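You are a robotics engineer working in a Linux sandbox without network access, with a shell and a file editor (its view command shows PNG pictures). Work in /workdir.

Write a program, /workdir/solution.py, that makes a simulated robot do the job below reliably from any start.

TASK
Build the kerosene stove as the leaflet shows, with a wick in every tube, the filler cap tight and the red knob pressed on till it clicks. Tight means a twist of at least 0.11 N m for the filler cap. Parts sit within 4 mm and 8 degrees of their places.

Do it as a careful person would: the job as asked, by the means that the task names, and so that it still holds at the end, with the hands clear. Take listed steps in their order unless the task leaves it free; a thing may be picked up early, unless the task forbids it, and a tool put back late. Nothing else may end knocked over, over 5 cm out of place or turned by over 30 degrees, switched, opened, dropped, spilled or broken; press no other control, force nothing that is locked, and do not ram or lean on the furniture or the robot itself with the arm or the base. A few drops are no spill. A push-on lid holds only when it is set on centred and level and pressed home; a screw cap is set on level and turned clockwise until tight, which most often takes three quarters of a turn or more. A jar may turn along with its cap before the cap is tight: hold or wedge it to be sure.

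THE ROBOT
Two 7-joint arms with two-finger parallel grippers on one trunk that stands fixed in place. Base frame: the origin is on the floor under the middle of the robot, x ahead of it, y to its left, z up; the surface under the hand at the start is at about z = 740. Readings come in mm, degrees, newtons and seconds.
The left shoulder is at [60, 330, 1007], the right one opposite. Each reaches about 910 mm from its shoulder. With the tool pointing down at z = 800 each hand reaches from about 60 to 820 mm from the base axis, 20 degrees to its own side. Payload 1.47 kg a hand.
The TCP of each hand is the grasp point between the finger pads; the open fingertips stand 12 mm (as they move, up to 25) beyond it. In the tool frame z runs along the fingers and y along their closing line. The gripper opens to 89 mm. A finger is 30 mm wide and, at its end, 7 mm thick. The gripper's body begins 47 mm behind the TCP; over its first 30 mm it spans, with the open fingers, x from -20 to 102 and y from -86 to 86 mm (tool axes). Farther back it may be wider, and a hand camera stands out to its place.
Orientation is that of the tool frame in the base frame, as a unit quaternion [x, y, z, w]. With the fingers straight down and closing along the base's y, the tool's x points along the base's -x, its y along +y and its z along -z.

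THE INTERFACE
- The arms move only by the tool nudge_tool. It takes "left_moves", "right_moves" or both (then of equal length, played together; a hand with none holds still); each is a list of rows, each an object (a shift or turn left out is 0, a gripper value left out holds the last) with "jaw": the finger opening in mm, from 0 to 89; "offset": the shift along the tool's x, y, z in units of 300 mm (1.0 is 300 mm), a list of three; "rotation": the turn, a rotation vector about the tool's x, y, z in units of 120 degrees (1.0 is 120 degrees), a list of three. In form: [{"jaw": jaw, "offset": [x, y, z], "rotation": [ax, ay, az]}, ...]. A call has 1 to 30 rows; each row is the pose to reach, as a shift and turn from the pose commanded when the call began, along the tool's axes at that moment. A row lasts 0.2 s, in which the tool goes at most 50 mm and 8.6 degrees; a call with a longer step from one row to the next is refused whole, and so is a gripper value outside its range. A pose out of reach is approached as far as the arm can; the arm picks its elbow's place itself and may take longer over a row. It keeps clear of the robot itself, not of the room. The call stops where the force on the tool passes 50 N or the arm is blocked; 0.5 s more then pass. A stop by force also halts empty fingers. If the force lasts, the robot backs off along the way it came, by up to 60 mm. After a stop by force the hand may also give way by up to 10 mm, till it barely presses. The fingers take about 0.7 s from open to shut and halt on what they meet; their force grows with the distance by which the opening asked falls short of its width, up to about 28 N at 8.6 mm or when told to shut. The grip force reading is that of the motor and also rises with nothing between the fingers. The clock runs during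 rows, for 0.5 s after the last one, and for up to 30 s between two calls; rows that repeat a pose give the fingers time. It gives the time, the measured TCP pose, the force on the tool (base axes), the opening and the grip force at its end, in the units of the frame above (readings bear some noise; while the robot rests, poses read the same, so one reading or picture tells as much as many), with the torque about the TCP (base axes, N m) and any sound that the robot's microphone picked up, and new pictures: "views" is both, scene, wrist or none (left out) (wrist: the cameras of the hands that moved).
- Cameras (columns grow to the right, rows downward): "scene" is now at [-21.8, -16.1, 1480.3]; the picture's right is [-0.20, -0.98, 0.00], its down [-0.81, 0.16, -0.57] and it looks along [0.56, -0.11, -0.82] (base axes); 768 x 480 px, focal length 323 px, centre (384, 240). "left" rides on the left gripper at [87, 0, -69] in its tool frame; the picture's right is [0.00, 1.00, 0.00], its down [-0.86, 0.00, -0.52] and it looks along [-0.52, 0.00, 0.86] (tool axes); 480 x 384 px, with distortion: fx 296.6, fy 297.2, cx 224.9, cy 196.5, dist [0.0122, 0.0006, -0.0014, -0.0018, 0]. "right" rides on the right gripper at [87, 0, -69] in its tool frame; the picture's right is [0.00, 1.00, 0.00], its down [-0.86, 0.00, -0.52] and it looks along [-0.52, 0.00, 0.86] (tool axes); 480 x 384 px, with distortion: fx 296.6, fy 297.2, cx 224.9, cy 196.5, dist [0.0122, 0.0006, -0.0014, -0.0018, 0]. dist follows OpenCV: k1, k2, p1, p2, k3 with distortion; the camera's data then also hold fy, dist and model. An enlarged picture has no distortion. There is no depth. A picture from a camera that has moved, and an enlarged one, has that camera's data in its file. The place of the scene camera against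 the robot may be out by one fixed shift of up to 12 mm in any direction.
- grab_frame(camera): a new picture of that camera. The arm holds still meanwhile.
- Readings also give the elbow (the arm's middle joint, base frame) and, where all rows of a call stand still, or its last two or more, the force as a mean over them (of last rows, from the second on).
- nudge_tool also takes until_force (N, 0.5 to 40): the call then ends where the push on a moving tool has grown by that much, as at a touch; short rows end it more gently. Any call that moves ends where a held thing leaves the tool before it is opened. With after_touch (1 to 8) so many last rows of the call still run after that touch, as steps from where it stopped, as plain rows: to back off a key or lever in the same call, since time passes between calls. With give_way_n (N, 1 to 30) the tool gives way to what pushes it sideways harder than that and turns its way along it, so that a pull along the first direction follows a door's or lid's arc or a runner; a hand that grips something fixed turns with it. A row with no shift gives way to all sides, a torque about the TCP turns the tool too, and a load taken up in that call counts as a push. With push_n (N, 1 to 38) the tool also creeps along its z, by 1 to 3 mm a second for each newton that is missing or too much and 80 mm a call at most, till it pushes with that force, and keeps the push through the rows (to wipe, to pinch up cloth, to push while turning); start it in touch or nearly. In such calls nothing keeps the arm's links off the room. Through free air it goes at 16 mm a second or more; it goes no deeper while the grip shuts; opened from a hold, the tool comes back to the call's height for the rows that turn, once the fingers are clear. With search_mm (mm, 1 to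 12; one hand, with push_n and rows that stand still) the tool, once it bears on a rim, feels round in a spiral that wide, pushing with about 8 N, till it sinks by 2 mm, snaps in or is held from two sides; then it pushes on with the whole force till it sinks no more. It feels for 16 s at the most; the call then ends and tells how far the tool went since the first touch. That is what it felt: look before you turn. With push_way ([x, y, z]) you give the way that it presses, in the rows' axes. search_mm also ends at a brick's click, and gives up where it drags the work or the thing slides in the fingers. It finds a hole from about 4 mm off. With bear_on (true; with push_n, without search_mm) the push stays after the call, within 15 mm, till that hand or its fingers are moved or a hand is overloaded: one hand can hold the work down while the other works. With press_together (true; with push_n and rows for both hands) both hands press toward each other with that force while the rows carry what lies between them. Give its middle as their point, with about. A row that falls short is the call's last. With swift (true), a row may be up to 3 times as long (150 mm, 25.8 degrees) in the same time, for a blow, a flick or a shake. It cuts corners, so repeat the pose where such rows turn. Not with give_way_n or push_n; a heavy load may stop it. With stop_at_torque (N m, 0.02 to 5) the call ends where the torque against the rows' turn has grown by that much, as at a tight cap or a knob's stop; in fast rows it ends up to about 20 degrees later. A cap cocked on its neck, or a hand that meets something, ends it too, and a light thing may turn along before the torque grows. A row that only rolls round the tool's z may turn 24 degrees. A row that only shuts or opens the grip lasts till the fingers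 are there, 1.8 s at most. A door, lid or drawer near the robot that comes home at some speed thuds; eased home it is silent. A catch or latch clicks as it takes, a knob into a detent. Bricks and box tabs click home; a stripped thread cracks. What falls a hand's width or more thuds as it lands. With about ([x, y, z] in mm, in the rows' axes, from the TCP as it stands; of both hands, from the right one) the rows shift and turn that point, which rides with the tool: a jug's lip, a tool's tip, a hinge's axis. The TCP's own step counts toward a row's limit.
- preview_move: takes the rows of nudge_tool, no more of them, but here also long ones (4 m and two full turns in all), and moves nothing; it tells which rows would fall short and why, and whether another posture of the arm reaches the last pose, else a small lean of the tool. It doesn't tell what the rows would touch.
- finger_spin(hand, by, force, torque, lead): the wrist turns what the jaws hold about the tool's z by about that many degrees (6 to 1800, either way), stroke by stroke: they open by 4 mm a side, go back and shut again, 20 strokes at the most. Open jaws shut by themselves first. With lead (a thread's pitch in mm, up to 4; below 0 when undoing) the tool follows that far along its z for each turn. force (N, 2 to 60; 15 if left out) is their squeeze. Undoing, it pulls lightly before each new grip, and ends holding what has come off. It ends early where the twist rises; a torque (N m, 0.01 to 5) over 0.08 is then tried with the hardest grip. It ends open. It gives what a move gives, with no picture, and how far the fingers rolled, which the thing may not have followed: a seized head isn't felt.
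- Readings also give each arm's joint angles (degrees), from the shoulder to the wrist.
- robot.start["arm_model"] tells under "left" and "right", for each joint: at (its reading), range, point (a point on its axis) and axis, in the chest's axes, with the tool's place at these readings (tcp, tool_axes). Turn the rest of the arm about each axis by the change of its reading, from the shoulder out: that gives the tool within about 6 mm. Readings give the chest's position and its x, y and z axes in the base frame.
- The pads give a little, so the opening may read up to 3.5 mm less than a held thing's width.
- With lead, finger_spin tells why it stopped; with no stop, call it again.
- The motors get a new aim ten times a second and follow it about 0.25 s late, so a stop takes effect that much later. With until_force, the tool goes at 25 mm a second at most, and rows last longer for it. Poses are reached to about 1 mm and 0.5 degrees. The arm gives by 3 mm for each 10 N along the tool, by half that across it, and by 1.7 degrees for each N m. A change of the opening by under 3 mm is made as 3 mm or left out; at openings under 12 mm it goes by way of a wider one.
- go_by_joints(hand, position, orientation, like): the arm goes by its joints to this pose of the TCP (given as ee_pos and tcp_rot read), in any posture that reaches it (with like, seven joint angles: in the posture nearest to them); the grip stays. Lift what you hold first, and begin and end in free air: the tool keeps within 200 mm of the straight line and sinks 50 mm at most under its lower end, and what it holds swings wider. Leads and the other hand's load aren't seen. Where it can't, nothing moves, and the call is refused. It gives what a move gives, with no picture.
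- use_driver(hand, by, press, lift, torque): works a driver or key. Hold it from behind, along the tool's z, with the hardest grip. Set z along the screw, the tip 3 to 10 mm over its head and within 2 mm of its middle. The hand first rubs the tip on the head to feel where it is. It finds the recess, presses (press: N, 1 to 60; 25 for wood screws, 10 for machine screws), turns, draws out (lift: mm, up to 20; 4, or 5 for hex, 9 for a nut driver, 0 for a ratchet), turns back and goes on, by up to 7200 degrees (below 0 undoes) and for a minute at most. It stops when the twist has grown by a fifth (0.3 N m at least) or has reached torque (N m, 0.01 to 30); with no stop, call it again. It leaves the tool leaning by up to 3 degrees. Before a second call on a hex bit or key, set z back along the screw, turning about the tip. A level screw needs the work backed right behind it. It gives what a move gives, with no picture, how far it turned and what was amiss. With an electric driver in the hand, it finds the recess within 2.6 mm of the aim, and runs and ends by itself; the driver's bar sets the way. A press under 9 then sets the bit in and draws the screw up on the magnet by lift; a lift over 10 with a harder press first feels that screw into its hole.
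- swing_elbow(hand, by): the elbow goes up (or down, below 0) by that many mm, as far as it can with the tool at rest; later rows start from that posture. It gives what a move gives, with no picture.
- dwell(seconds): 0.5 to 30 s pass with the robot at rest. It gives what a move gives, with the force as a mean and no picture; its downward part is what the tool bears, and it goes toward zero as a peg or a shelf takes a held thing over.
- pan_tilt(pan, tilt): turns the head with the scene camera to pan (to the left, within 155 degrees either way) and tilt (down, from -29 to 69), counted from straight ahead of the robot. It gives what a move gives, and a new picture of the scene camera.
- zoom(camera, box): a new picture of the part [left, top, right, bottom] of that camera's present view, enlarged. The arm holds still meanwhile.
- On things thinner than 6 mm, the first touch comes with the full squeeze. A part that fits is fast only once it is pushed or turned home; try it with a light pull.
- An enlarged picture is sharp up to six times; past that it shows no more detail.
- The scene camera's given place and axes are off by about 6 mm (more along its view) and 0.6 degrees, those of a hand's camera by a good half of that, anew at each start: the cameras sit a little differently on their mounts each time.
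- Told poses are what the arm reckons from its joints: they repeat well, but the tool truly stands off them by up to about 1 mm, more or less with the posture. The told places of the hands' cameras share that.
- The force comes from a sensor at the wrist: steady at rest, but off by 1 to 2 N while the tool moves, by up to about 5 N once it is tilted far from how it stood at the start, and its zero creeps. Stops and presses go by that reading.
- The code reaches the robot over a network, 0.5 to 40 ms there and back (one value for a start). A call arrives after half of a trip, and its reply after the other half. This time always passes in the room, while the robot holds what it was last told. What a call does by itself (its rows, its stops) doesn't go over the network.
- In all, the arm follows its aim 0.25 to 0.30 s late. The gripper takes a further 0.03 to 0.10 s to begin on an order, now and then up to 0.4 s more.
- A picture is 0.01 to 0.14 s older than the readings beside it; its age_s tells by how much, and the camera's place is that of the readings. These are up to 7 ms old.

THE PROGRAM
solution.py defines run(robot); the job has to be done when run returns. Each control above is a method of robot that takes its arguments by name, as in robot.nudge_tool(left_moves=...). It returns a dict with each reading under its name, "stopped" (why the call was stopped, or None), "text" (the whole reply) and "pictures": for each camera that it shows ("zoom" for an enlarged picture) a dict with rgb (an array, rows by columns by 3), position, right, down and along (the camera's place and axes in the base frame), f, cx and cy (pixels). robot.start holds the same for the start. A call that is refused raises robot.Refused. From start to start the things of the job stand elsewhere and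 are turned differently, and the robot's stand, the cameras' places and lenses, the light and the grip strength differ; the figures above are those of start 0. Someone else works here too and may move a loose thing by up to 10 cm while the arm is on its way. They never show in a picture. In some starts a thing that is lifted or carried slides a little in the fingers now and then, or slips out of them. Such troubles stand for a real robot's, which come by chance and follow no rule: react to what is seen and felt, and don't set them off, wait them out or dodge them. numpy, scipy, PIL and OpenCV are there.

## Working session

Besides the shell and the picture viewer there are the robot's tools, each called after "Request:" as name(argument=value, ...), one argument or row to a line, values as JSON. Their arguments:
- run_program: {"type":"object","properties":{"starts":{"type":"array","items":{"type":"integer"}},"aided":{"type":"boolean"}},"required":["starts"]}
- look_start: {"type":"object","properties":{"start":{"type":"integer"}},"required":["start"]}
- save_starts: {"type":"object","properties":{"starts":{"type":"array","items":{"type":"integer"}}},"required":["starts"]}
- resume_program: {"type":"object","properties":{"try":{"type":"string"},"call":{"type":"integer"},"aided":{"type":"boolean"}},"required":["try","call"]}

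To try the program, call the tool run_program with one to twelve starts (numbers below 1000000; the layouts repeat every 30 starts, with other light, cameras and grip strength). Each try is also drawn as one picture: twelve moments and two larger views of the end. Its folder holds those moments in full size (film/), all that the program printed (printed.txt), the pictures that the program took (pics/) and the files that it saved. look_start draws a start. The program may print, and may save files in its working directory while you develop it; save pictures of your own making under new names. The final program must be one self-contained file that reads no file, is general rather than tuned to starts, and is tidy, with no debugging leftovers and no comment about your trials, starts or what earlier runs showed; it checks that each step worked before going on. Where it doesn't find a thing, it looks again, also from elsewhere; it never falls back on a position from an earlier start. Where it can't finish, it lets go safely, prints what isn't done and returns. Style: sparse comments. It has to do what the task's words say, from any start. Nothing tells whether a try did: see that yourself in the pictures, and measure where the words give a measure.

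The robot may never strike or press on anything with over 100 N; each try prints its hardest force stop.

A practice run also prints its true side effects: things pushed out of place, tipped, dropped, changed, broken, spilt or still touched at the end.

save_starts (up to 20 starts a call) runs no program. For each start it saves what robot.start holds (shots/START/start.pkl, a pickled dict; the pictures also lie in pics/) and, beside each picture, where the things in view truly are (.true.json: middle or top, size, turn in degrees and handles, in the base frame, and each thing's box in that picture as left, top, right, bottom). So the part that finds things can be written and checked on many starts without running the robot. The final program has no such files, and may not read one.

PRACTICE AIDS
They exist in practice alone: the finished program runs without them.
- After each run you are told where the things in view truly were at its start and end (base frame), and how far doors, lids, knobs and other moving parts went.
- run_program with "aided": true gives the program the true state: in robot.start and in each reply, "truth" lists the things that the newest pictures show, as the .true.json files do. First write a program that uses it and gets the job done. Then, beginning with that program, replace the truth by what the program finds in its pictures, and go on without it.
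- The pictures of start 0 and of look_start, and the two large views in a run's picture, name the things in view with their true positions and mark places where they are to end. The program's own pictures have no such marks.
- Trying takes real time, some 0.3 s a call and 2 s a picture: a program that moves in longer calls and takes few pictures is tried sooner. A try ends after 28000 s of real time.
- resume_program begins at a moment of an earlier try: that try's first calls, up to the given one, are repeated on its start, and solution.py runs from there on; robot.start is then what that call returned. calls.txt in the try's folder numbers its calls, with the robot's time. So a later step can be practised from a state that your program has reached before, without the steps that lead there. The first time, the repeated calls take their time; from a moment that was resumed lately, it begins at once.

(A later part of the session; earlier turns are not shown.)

View /workdir/view/a.png

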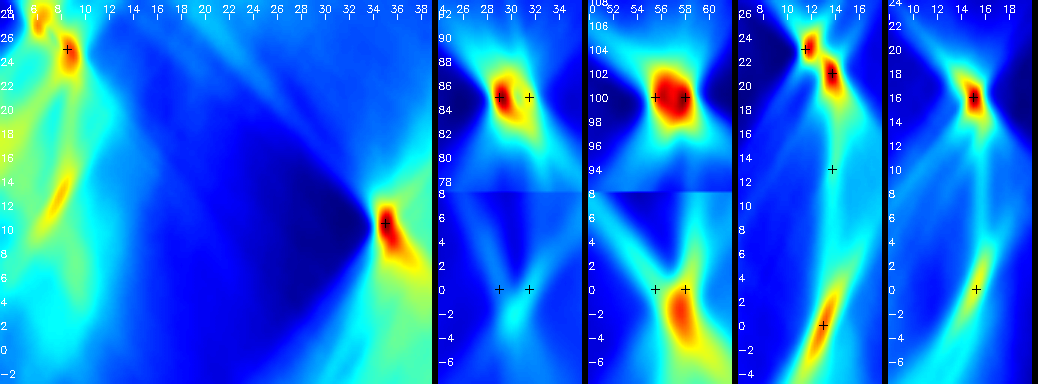

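```bash
cd /workdir && wc -l src/*.py && ls runs | tail -20 && cat src/60_build.py
```

```text
    89 src/00_head.py
    26 src/05_dev.py
   196 src/10_shapes.py
   290 src/20_vision.py
   378 src/30_things.py
   206 src/40_arm.py
   377 src/50_bench.py
   562 src/60_build.py
  2124 total
019_start66
019_start72
020_start66
020_start72
021_start101
021_start84
021_start85
021_start86
021_start87
021_start88
021_start89
021_start99
022_start114
022_start117
022_start120
022_start121
022_start122
022_start123
022_start129
022_start131


# ---------------------------------------------------------------- planning

ANGLES = np.arange(0, 360, 10)
STEEPEST = 62


def tight_cost(gap, slack, tool):
    """How much a tool pose suffers from little room, little reach and its slant."""
    if gap < 1 or slack < 3:
        return np.inf
    return 0.6 * max(0, 7 - gap) ** 2 + 0.25 * max(0, 45 - slack) + 0.175 * slant(tool)


def parting(grip):
    """The opening that lets go."""
    return max(12.0, grip.width + 7)


def withdrawn(kind, pose, grip, tool):
    """The tool drawn back from a grasp until the fingers are well clear of the part."""
    axis = pose[:3, 2] * np.sign(-pose[:3, 2] @ tool[:3, 2])
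    way = axis if grip.offset or axis[2] > 0.9 else UP
    corners = carry(tool, [[x, 0, fingertip(grip.width)] for x in (-15.5, 15.5)])
    return shift(*way * ((carry(pose, kind.shape.cloud) @ way).max() - (corners @ way).min() + 22)) @ tool


@dataclass
class Plan:
    """Take is the tool in the frame of the part at pose. A stopover is a goal on the table instead of the seat."""
    cost: float
    arm: Arm
    pose: np.ndarray
    grip: Grip
    take: np.ndarray
    opening: float
    put: np.ndarray
    stopover: bool


class Planner:
    """Chooses hands and grasps for one part among the things on the bench."""

    def __init__(self, bench, part):
        self.bench, self.part, self.kind = bench, part, part.kind
        self.obstacles = bench.obstacles(part)
        self.takings = {}

    def taking(self, arm, pose, grip, take):
        """Cost and opening of a grasp."""
        tool, options = pose @ take, [(np.inf, 0)]
        if slant(tool) > STEEPEST or arm.slack(tool) < 3:
            return options[0]
        above = withdrawn(self.kind, pose, grip, tool)
        slack = min(arm.slack(tool), arm.slack(above))
        for spare, cost in (16, 0), (9, 5):
            opening = max(grip.width + spare, 12)
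            cost += tight_cost(self.obstacles.gap(arm, tool, opening), slack, tool)
            if (cost < min(options)[0] and hand_distance(take, opening, self.kind.shape.cloud) > 1
                    and self.obstacles.gap(arm, above, opening) > 3):
                options.append((cost, opening))
        return min(options)

    def putting(self, arm, grip, seat, tool, stopover=False):
        """Cost of a tool pose at the seat, and how far above it the part has to be let go."""
        kind, options = self.kind, [(np.inf, 0)]
        hover = shift(z=45 if stopover else kind.hovers[0]) @ tool
        slack = min(arm.slack(tool), arm.slack(hover) + 10) if slant(tool) < STEEPEST else 0
        if slack < 13:
            return options[0]
        for rise in [0] if stopover else np.linspace(0, kind.guided - 2, 1 + int(kind.guided / 5)):
            gap = self.obstacles.gap(arm, shift(z=rise) @ tool, parting(grip))
            options.append((0.3 * rise + tight_cost(gap, slack, tool), rise))
            if gap > 7:
                break
        cost, rise = min(options)
        if cost < np.inf and kind.radius < 20 and not stopover:
            eye = (hover @ self.bench.cameras[arm.name].mount)[:3, 3]
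            foot = carry(seat, [kind.hovers[0] * UP])
            cost += 12 * any(part.hides(foot, eye)[0] for part in self.bench.fitted)
        return cost, rise

    def grasps(self, pose, goal):
        """Grasps, each at all angles about the axis, that are not too steep at either end; the least steep first."""
        kind, grasps = self.kind, []
        either_end = [np.eye(4), kind.flip] if lean(pose) > 45 else [np.eye(4)]
        poses = [pose @ end for end in either_end[:1 + kind.reversible]]
        for pose, end, grip in itertools.product(poses, either_end[:1 + kind.tumbles], kind.grips):
            if 45 < lean(pose) < 135:
                end = end @ turn(z=np.angle((pose @ end)[2, :2] @ [1, 1j], deg=True))
            for tilt, side in itertools.product(grip.tilts, (1, -1) if grip.offset else (1,)):
                takes = [end @ turn(z=angle) @ grip.pose(tilt, side) for angle in ANGLES]
                slants = [min(slant(place @ take) for take in takes) for place in (pose, goal)]
                if max(slants) < STEEPEST:
                    grasps.append((grip.cost + 3 * (tilt < 0), 0.175 * sum(slants), pose, grip, takes))
        return sorted(grasps, key=lambda grasp: grasp[0] + grasp[1])

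    def plans(self, start, goal, stopover=False, wanted=2):
        """Ways to take the part from one pose to another, the best first."""
        plans = []
        for (base, least, pose, grip, takes), arm in itertools.product(self.grasps(start, goal), self.bench.arms):
            base += 0.02 * max(0, 150 - arm.side * pose[1, 3])
            if sum(plan.cost < base + least for plan in plans) >= wanted:
                continue
            key = arm, grip, (pose @ takes[0]).tobytes()
            if key not in self.takings:
                self.takings[key] = np.transpose([self.taking(arm, pose, grip, take) for take in takes])
            starts, openings = self.takings[key]
            if starts.min() == np.inf:
                continue
            ends = np.array([self.putting(arm, grip, goal, goal @ take, stopover)[0] for take in takes])
            here, there = (np.array([arm.winding(place @ take) for take in takes]) for place in (pose, goal))
            costs = (base + (starts + 0.01 * np.abs(here - arm.winding(arm.aim)))[:, None] + ends
                     + 0.03 * np.abs(here[:, None] - there))
            if self.kind.period:
                costs[(ANGLES[:, None] - ANGLES) % self.kind.period > 0] = np.inf
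            i, j = np.unravel_index(costs.argmin(), costs.shape)
            if costs[i, j] < np.inf:
                plans.append(Plan(costs[i, j], arm, pose, grip, takes[i], openings[i], goal @ takes[j], stopover))
        return sorted(plans, key=lambda plan: plan.cost)

    def stopovers(self, seat):
        """Ways to set the part down so that it can go on to the seat, or at least on a freer spot."""
        kind, pose, moves = self.kind, self.part.pose, []
        rests = [kind.rest()] + [kind.rest(90, angle) for angle in range(0, 360, 45) if kind.may_lie and lean(pose) > 45]
        for spot in self.bench.clearings(self.part):
            plans = []
            for rest in rests + [kind.rest(180)] * (kind.tumbles and lean(pose) > 130):
                there = shift(*spot) @ rest
                for plan in self.plans(pose, there, True, 1)[:1]:
                    onward = self.plans(there, seat, False, 1)
                    if onward:
                        plans.append(replace(plan, cost=plan.cost + onward[0].cost))
                    elif norm(spot[:2] - pose[:2, 3]) > 60:
                        moves.append(plan)
            yield from sorted(plans, key=lambda plan: plan.cost)
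        yield from moves

    def choose(self, seat, shun):
        """The best plan that the arm can follow; after failures the first few come last."""
        plans = self.plans(self.part.pose, seat, False, 2 + shun)[:8]
        for plan in itertools.chain(plans[shun:], plans[:shun], self.stopovers(seat)):
            log(f'plan {self.kind.name} cost {plan.cost:.1f} {plan.arm.name} slant {slant(plan.pose @ plan.take):.0f} {slant(plan.put):.0f} wind {plan.arm.winding(plan.pose @ plan.take):.0f} {plan.arm.winding(plan.put):.0f} open {plan.opening:.0f} level {plan.grip.level} stopover {plan.stopover} cpu {time.process_time():.0f}')  #DEV
            self.bench.ready(plan.arm)
            tool = plan.pose @ plan.take
            hover = shift(z=45 if plan.stopover else self.kind.hovers[0]) @ plan.put
            if plan.arm.can_follow(withdrawn(self.kind, plan.pose, plan.grip, tool), tool, hover, plan.put):
                return plan
        return None


# ---------------------------------------------------------------- assembling

STEPS = ('red knob', 'filler cap', 'wick', 'inner sleeve', 'flame spreader', 'outer sleeve', 'heat shield', 'leg',
         'pot ring')
CAP_GRIP = Grip(30, 0, 11)
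CAP_ON, CAP_TIGHT = 67, 61.5
PECKS = ([(0, 0)] + [polar(1.3, angle) for angle in (0, 180, 60, 240, 120, 300)]
         + [polar(2.4, angle + half) for angle in (0, 30, 150, 60, 120, 90) for half in (0, 180)])
LEAD = 4.0
TWIST = 0.18


class Builder:
    def __init__(self, robot):
        self.robot = robot
        self.bench = Bench(robot)
        self.part = None
        self.failures = 0
        self.clicked = False

    # -- the order of things

    def build(self):
        for arm in self.bench.arms:
            arm.move(arm.within_reach(shift(z=max(0, 1130 - arm.aim[2, 3])) @ arm.aim))
            arm.untwist()
        self.persist(self.bench.get_bearings)
        for kind in (KINDS[name] for name in STEPS):
            while self.free_seats(kind):
                self.persist(functools.partial(self.mount, kind), kind)

    def persist(self, step, kind=None):
        """Does a step; after a mishap it gets clear, looks again and has another go."""
        self.part = None
        for self.failures in range(7):
            log(f'==== {kind and kind.name} go {self.failures} t {self.robot_time():.0f} cpu {time.process_time():.0f}')  #DEV
            try:
                if self.failures:
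                    self.recover(kind)
                return step()
            except (Trouble, self.robot.Refused) as trouble:
                log('TROUBLE', trouble)  #DEV
                print(f'Trying again: {trouble}.')
        raise Trouble('it failed again and again')

    def get_clear(self, keep_load):
        for arm in self.bench.arms:
            if arm.aim[2, 3] < 1040:
                arm.feel(arm.within_reach(shift(z=55) @ arm.aim), 8, 12)
            if arm.load and not keep_load:
                self.put_aside(arm)
            if not arm.load and arm.width < 20:
                arm.jaws(30)

    def recover(self, kind):
        """Gets the hands clear and finds out where the part in work has got to."""
        bench, part = self.bench, self.part
        self.get_clear(keep_load=self.failures % 2)
        if kind is None:
            return
        bench.find_tank(bench.look_over_table())
        if any(arm.load for arm in bench.arms):
            return
        seat, spot = self.free_seats(kind)[0], part and part.middle
        point = carry(bench.tank.pose @ seat, kind.height / 2 * UP)
        at_seat = part is not None and norm(spot[:2] - point[:2]) < 40
        if part in bench.loose and (at_seat or self.failures > 1):
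            bench.loose.remove(part)
        if at_seat and self.seen_seated(part, seat, bench.look_round(point, 65 + 0.7 * kind.radius)):
            bench.loose.append(part)
        else:
            bench.survey([kind], spot)

    def finish(self):
        """Lets go, clears the hands away and says what is left to do."""
        for step in (lambda: self.get_clear(False), *(functools.partial(self.bench.park, arm) for arm in self.bench.arms)):
            with contextlib.suppress(Trouble, self.robot.Refused):
                step()
        fitted = [part.kind.name for part in self.bench.fitted]
        left = [f'{KINDS[name].count - fitted.count(name)} x {name}' for name in STEPS if fitted.count(name) < KINDS[name].count]
        print('Not done: ' + ', '.join(left) + '.' if left else 'The stove is built.')

    def seats(self, kind):
        """Where the parts of a kind belong, in the tank's frame."""
        def fitted(name):
            return [part.seat for part in self.bench.fitted if part.kind.name == name]

        if kind.name == 'flame spreader':
            return [shift(*carry(fitted('inner sleeve')[0], 85 * UP)[:2], 148)]
        if kind.name == 'pot ring':
            tips = np.array([carry(seat, 130 * UP)[:2] for seat in fitted('leg')])
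            middle = tips.mean(0)
            return [shift(*middle, 180) @ turn(z=np.angle((((tips - middle) @ [1, 1j]) ** 3).sum(), deg=True) / 3)]
        radius, angles, z = {
            'red knob': (RIM_CIRCLE, [0], 65), 'filler cap': (RIM_CIRCLE, [NECK_ANGLE], CAP_ON),
            'wick': (WICK_CIRCLE, TUBE_ANGLES, 71), 'inner sleeve': (0, [0], 71), 'outer sleeve': (0, [0], 63),
            'heat shield': (0, [0], 55), 'leg': (RIM_CIRCLE, SOCKET_ANGLES, 55)}[kind.name]
        return [shift(*polar(radius, angle), z) for angle in angles]

    def free_seats(self, kind):
        """The farthest first."""
        taken = [part.seat for part in self.bench.fitted if part.kind is kind]
        free = [seat for seat in self.seats(kind) if all(norm(seat[:2, 3] - other[:2, 3]) > 10 for other in taken)]
        return sorted(free, key=lambda seat: -(self.bench.tank.pose @ seat)[0, 3])

    def mount(self, kind):
        """Fits one more part of a kind."""
        bench = self.bench
        placed = [part for part, seat in itertools.product(bench.loose, self.free_seats(kind))
                  if part.kind is kind and self.sits(part.pose, seat) and (self.clicked or kind.name != 'red knob')]
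        self.part = part = placed[0] if placed else self.place(kind, self.free_seats(kind)[0])
        if kind.name == 'filler cap':
            self.tighten(part)
        part.seat = inverse(bench.tank.pose) @ part.pose
        bench.loose.remove(part)
        bench.fitted.append(part)

    def place(self, kind, seat):
        held = [arm for arm in self.bench.arms if arm.load]
        arm = held[0] if held else self.fetch(kind, self.bench.tank.pose @ seat)
        seat = self.deliver(arm, seat)
        if kind.name == 'red knob':
            self.press_home(arm)
        part = self.let_go(arm)
        self.check_seated(arm, part, seat)
        return part

    # -- picking up and setting aside

    def fetch(self, kind, seat):
        """Picks a part up so that it can go on its seat; gives the arm that holds it."""
        for _ in range(7):
            parts = [part for part in self.bench.loose if part.kind is kind]
            if not parts:
                raise Trouble(f'no {kind.name} is to be seen')
            for self.part in sorted(parts, key=lambda part: (part.in_holder, norm(part.pose[:2, 3] - seat[:2, 3]))):
                planner = Planner(self.bench, self.part)
                plan = planner.choose(seat, self.failures // 2)
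                if plan:
                    break
            else:
                raise Trouble(f'no hand can bring the {kind.name} to its place')
            arm, part = plan.arm, self.part
            part.pose = plan.pose
            self.bench.travel(arm, withdrawn(kind, part.pose, plan.grip, part.pose @ plan.take), plan.opening)
            self.bench.refit(part, arm)
            if planner.taking(arm, part.pose, plan.grip, plan.take)[0] < np.inf:
                self.pick_up(part, plan)
                if not plan.stopover:
                    return arm
                self.set_down(arm, plan.put)
        raise Trouble(f'there is no room to take the {kind.name}')

    def pick_up(self, part, plan):
        arm, grip, kind, tool = plan.arm, plan.grip, part.kind, part.pose @ plan.take
        above = withdrawn(kind, part.pose, grip, tool)
        thin = isinstance(grip, FlankGrip) and kind.radius < 10
        arm.move(above, rest=0)
        if arm.feel(shift(z=-3 * thin) @ tool, 5):
            if norm(arm.pose[:3, 3] - tool[:3, 3]) > 3.5:
                arm.move(above, speed=15)
                raise Trouble(f'the fingers met something on the way to the {kind.name}')
            arm.play([shift(z=0.5) @ arm.aim] * 2)
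        if abs(arm.jaws(0) - grip.width) > 2.7:
            arm.jaws(plan.opening)
            arm.move(above, speed=15)
            raise Trouble(f'the fingers missed the {kind.name}')
        self.bench.loose.remove(part)
        arm.load, arm.grip, arm.hold = part, grip, inverse(arm.aim) @ part.pose
        lift = part.pose[:3, 2] * (kind.holder.cloud[:, 2].max() + 22) if part.in_holder else 45 * UP
        part.in_holder = False
        arm.move(shift(*lift) @ arm.aim, speed=15, rest=0)

    def set_down(self, arm, tool):
        """Sets the held part on the table, with the tool about at that pose."""
        self.bench.travel(arm, shift(z=45) @ tool)
        if not arm.feel(shift(z=5) @ tool, 5) and not arm.feel(shift(z=-25) @ tool, 2):
            raise Trouble(f'the {arm.load.kind.name} finds no ground')
        part = self.let_go(arm)
        part.pose, part.stray = part.flat(), True

    def put_aside(self, arm):
        part = arm.load
        part.pose = arm.aim @ arm.hold
        planner, rest = Planner(self.bench, part), shift(*-part.middle[:2]) @ part.flat()
        for spot in self.bench.clearings(part):
            poses = [shift(*spot - part.shape.lowest(rest) * UP) @ turn(z=angle) @ rest for angle in ANGLES]
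            costs = [planner.putting(arm, arm.grip, pose, pose @ inverse(arm.hold), True)[0] for pose in poses]
            if min(costs) < np.inf:
                return self.set_down(arm, poses[np.argmin(costs)] @ inverse(arm.hold))
        raise Trouble(f'there is no place to put the {part.kind.name} aside')

    def let_go(self, arm):
        part, grip = arm.load, arm.grip
        part.pose = arm.pose @ arm.hold
        arm.load = None
        self.bench.loose.append(part)
        arm.jaws(parting(grip))
        arm.move(withdrawn(part.kind, part.pose, grip, arm.aim), speed=15)
        return part

    # -- fitting

    def measure_load(self, arm, seat):
        """Finds how the part lies in the fingers, in the same pictures as the tank."""
        part, pose = arm.load, arm.pose @ arm.hold
        kind, grip = part.kind, arm.grip
        point = (carry(pose, kind.height * UP) + seat[:3, 3]) / 2
        views = self.bench.sight(arm, point, max(65 + 0.7 * kind.radius, 15 + point[2] - seat[2, 3]))
        axes = shift(*carry(arm.pose, 17 * UP)) @ turn(z=heading(arm.pose))
        spin, others = 2 * bool(kind.period), self.bench.around(point, part)
        close, wide = (([3, 2, 2.5, 2.5, 2, spin], [5, 3, 5, 5, 6, 2 * spin]) if grip.offset
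                       else ([2, 1.5, 1.3, 0.4, 1, 0], [3, 1.5, 4, 1, 6, 0]))
        fits = [Fit(kind.shape, shift(z=-slid) @ pose, axes, doubt, views, others).search().refine()
                for slid, doubt in ((0, close), (6, close), (12, close), (18, close), (3, wide))]

        def worth(fit):
            """A part seldom moves in the fingers, and then mostly slides down."""
            change = inverse(axes) @ fit.pose @ inverse(pose) @ axes
            x, y, z = change[:3, 3]
            return fit.quality() - 0.01 * (np.hypot(x, y) + max(z, -0.25 * z) + norm(turn_of(change)))

        fit = max(fits, key=worth)
        log('  slides', [(round(f.quality(), 2), round(worth(f), 2)) for f in fits])  #DEV
        note_fit('held', fit, pose)  #DEV
        if fit.quality() < 0.3:
            raise Trouble(f'the {kind.name} is not as it was taken')
        arm.hold = inverse(arm.pose) @ fit.pose

    def line_up(self, arm, seat, hover):
        """Brings the held part over its seat, which is given in the tank's frame."""
        for _ in range(4):
            self.measure_load(arm, self.bench.tank.pose @ seat)
            goal = shift(z=hover) @ self.bench.tank.pose @ seat @ inverse(arm.hold)
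            miss = inverse(arm.pose @ arm.hold) @ goal @ arm.hold
            arm.move(goal, speed=10)
            if norm(miss[:3, 3]) < 3 and norm(turn_of(miss)) < 4:
                return
        raise Trouble(f'the {arm.load.kind.name} does not line up')

    def best_spin(self, arm, seat):
        """The seat turned so that the hand has most room, and how far above it the part has to be let go."""
        planner, options = Planner(self.bench, arm.load), []
        for spin in range(0, 360, planner.kind.period or 5):
            pose = self.bench.tank.pose @ seat @ turn(z=spin)
            tool = pose @ inverse(arm.hold)
            cost, rise = planner.putting(arm, arm.grip, pose, tool)
            options.append((cost + 0.03 * abs(arm.winding(tool) - arm.winding(arm.aim)), rise, spin))
        cost, rise, spin = min(options)
        log(f'spin cost {cost:.1f} rise {rise} spin {spin}')  #DEV
        if cost == np.inf:
            raise Trouble(f'the {planner.kind.name} cannot be set down as it is held')
        return seat @ turn(z=spin), rise

    def deliver(self, arm, seat):
        """Sets the held part on its seat; gives that seat as the part is turned."""
        bench, kind = self.bench, arm.load.kind

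        def tool(height):
            return shift(z=height) @ bench.tank.pose @ seat @ inverse(arm.hold)

        for _ in range(3):
            hold = arm.hold
            seat, rise = self.best_spin(arm, seat)
            bench.travel(arm, tool(kind.hovers[0]))
            self.line_up(arm, seat, kind.hovers[0])
            slid = inverse(hold) @ arm.hold
            if norm(slid[:3, 3]) < 5 and norm(turn_of(slid)) < 5:
                break
        for attempt in range(3):
            for hover in kind.hovers[1:]:
                if arm.feel(tool(hover), 5):
                    break
                self.line_up(arm, seat, hover)
            else:
                if self.lower(arm, tool(0), rise, PECKS[:7 if attempt < 1 else None]):
                    return seat
            arm.move(shift(z=tool(kind.hovers[0])[2, 3] - arm.aim[2, 3]) @ arm.aim, speed=10)
            self.line_up(arm, seat, kind.hovers[0])
        raise Trouble(f'the {kind.name} does not go onto its seat')

    def lower(self, arm, tool, rise, pecks):
        """Lowers the held part into its guide, a little aside each time that it meets the rim; tells whether it is in."""
        kind = arm.load.kind
        stages = (kind.entry + 4, 5), (max(kind.entry - 4, rise), 1.2), (rise - 1.0 * (not rise), 3)
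        for i, peck in enumerate(pecks):
            aside = shift(*carry(turn(z=heading(tool)), [*peck, 0])) @ tool
            if i:
                arm.move(shift(z=tool[2, 3] + stages[0][0] - arm.aim[2, 3]) @ arm.aim, speed=5, rest=0)
            any(arm.feel(shift(z=height) @ aside, speed) for height, speed in stages)
            height = arm.pose[2, 3] - tool[2, 3]
            log(f'lowered to {height:.1f} peck {i} off', (arm.pose - aside)[:2, 3])  #DEV
            if not kind.guided < height < kind.entry + 4:
                return height <= kind.guided
        return False

    def sits(self, pose, seat):
        miss = inverse(self.bench.tank.pose @ seat) @ pose
        return norm(miss[:2, 3]) < 4 and -9 < miss[2, 3] < 4 and lean(miss) < 6

    def seen_seated(self, part, seat, views):
        """Tells whether the views show a part on a seat, and notes how it sits."""
        pose, spin = self.bench.tank.pose @ seat, 1.5 * bool(part.kind.period)
        near, far = (Fit(part.shape, pose, pose, doubt, views, self.bench.around(pose[:3, 3], part)).search().refine()
                     for doubt in ([1.2, 1.2, 1, 0.7, 0.7, spin], [1.5, 1.5, 6, 2, 2, spin]))
        fit, least = (far, 0.45) if far.quality() > near.quality() + 0.05 else (near, 0.3)
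        log(f'  near {near.quality():.2f} far {far.quality():.2f}')  #DEV
        note_fit('seated', fit, pose)  #DEV
        part.pose = fit.pose
        return fit.quality() > least and self.sits(fit.pose, seat)

    def check_seated(self, arm, part, seat):
        """Looks whether a part sits as it should, in doubt from all sides."""
        bench, radius = self.bench, 65 + 0.7 * part.kind.radius
        part.pose = bench.tank.pose @ seat
        if not self.seen_seated(part, seat, bench.sight(arm, part.middle, radius)):
            if not self.seen_seated(part, seat, bench.look_round(part.middle, radius)):
                raise Trouble(f'the {part.kind.name} does not sit in its place')

    def press_home(self, arm):
        start, zero = arm.aim, min(arm.read('ft_force')[2], 4)
        for depth in np.arange(2, 15, 2.0):
            arm.play([shift(z=-depth) @ start] * 2)
            self.clicked = any(sound in arm.reply['text'] for sound in ('snap', 'click'))
            if self.clicked or arm.read('ft_force')[2] - zero > 32:
                break
        arm.play([shift(z=0.5) @ arm.pose] * 2)
        if not self.clicked:
            raise Trouble('the red knob does not click')

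    # -- the filler cap

    def screw_stroke(self, neck):
        """The arm, the first tool pose and the length of the best stroke at the cap."""
        obstacles, best = self.bench.obstacles(self.part), (0, None, None, 0)
        for tilt, arm in itertools.product(CAP_GRIP.tilts, self.bench.arms):
            tools = [neck @ turn(z=-angle) @ CAP_GRIP.pose(tilt) for angle in ANGLES]
            free = [min(arm.slack(tool), arm.slack(shift(z=45) @ tool)) > 8
                    and obstacles.gap(arm, shift(z=-3) @ tool, CAP_GRIP.width + 10) > 2.5 for tool in tools] * 2
            for i, tool in enumerate(tools):
                steps = min((free[i:] + [False]).index(False) - 1, 15)
                worth = (10 * steps * (1 - abs(tilt) / 120) - 0.05 * norm(arm.aim[:3, 3] - neck[:3, 3])
                         - 0.02 * abs(arm.winding(tool) - 180 - 5 * steps) + 100)
                if steps > 1 and worth > best[0]:
                    best = worth, arm, tool, 10 * steps
        if not best[1]:
            raise Trouble('no hand can turn the filler cap')
        return best[1:]

    def stroke(self, arm, start, length, axis):
        """Turns the cap clockwise by that much at most; tells whether it bears the twist."""
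        def at(angle, sink):
            return shift(*axis[:2], -sink) @ turn(z=-angle) @ shift(*-axis[:2]) @ start

        def twist():
            return (arm.read('ft_torque') + np.cross((arm.pose[:3, 3] - axis) / 1000, arm.read('ft_force')))[2]

        zero, angle = twist(), 0
        if abs(arm.jaws(0) - CAP_GRIP.width) > 2.7:
            raise Trouble('the fingers missed the filler cap')
        while angle < length - 2:
            angles = np.linspace(angle, length, int((length - angle) / 7.5) + 2)[1:]
            stop = arm.play([at(a, 1.2 + LEAD * a / 360) for a in angles], stop_at_torque=0.09)
            if not stop:
                break
            angle = max(angle, (heading(start) - heading(arm.pose) + 20) % 360 - 20)
            sink = start[2, 3] - arm.pose[2, 3]
            for _ in range(8):
                angle += 1.5
                arm.play([at(angle, sink)] * 3)
                log(f'   twist {twist() - zero:.3f}')  #DEV
                if twist() - zero > TWIST:
                    return True
        return False

    def tighten(self, cap):
        bench, seat = self.bench, self.seats(cap.kind)[0]
        arm, start, length = self.screw_stroke(bench.tank.pose @ seat)
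        log('stroke', arm.name, slant(start), arm.winding(start), length)  #DEV
        bench.ready(arm)
        bench.travel(arm, shift(z=45) @ start, 40)
        start = inverse(bench.tank.pose) @ start
        bench.sight(arm, cap.middle, 80)
        start, axis = bench.tank.pose @ start, (bench.tank.pose @ seat)[:3, 3]
        arm.move(shift(z=45) @ start)
        if arm.feel(start, 5):
            raise Trouble('the fingers met something on the way to the filler cap')
        for _ in range(int(1500 / length) + 1):
            try:
                if self.stroke(arm, start, length, axis):
                    break
            finally:
                arm.jaws(40)
            arm.move(start)
        else:
            raise Trouble('the filler cap does not get tight')
        arm.move(shift(z=45) @ arm.aim, speed=15)
        self.check_seated(arm, cap, shift(z=CAP_TIGHT - CAP_ON) @ seat)

    def robot_time(self):  #DEV
        return max(a.reply['time'] for a in self.bench.arms)  #DEV


def run(robot):
    builder = Builder(robot)
    try:
        builder.build()
    except (Trouble, robot.Refused) as trouble:
        print(f'Stopping: {trouble}.')
    builder.finish()
```

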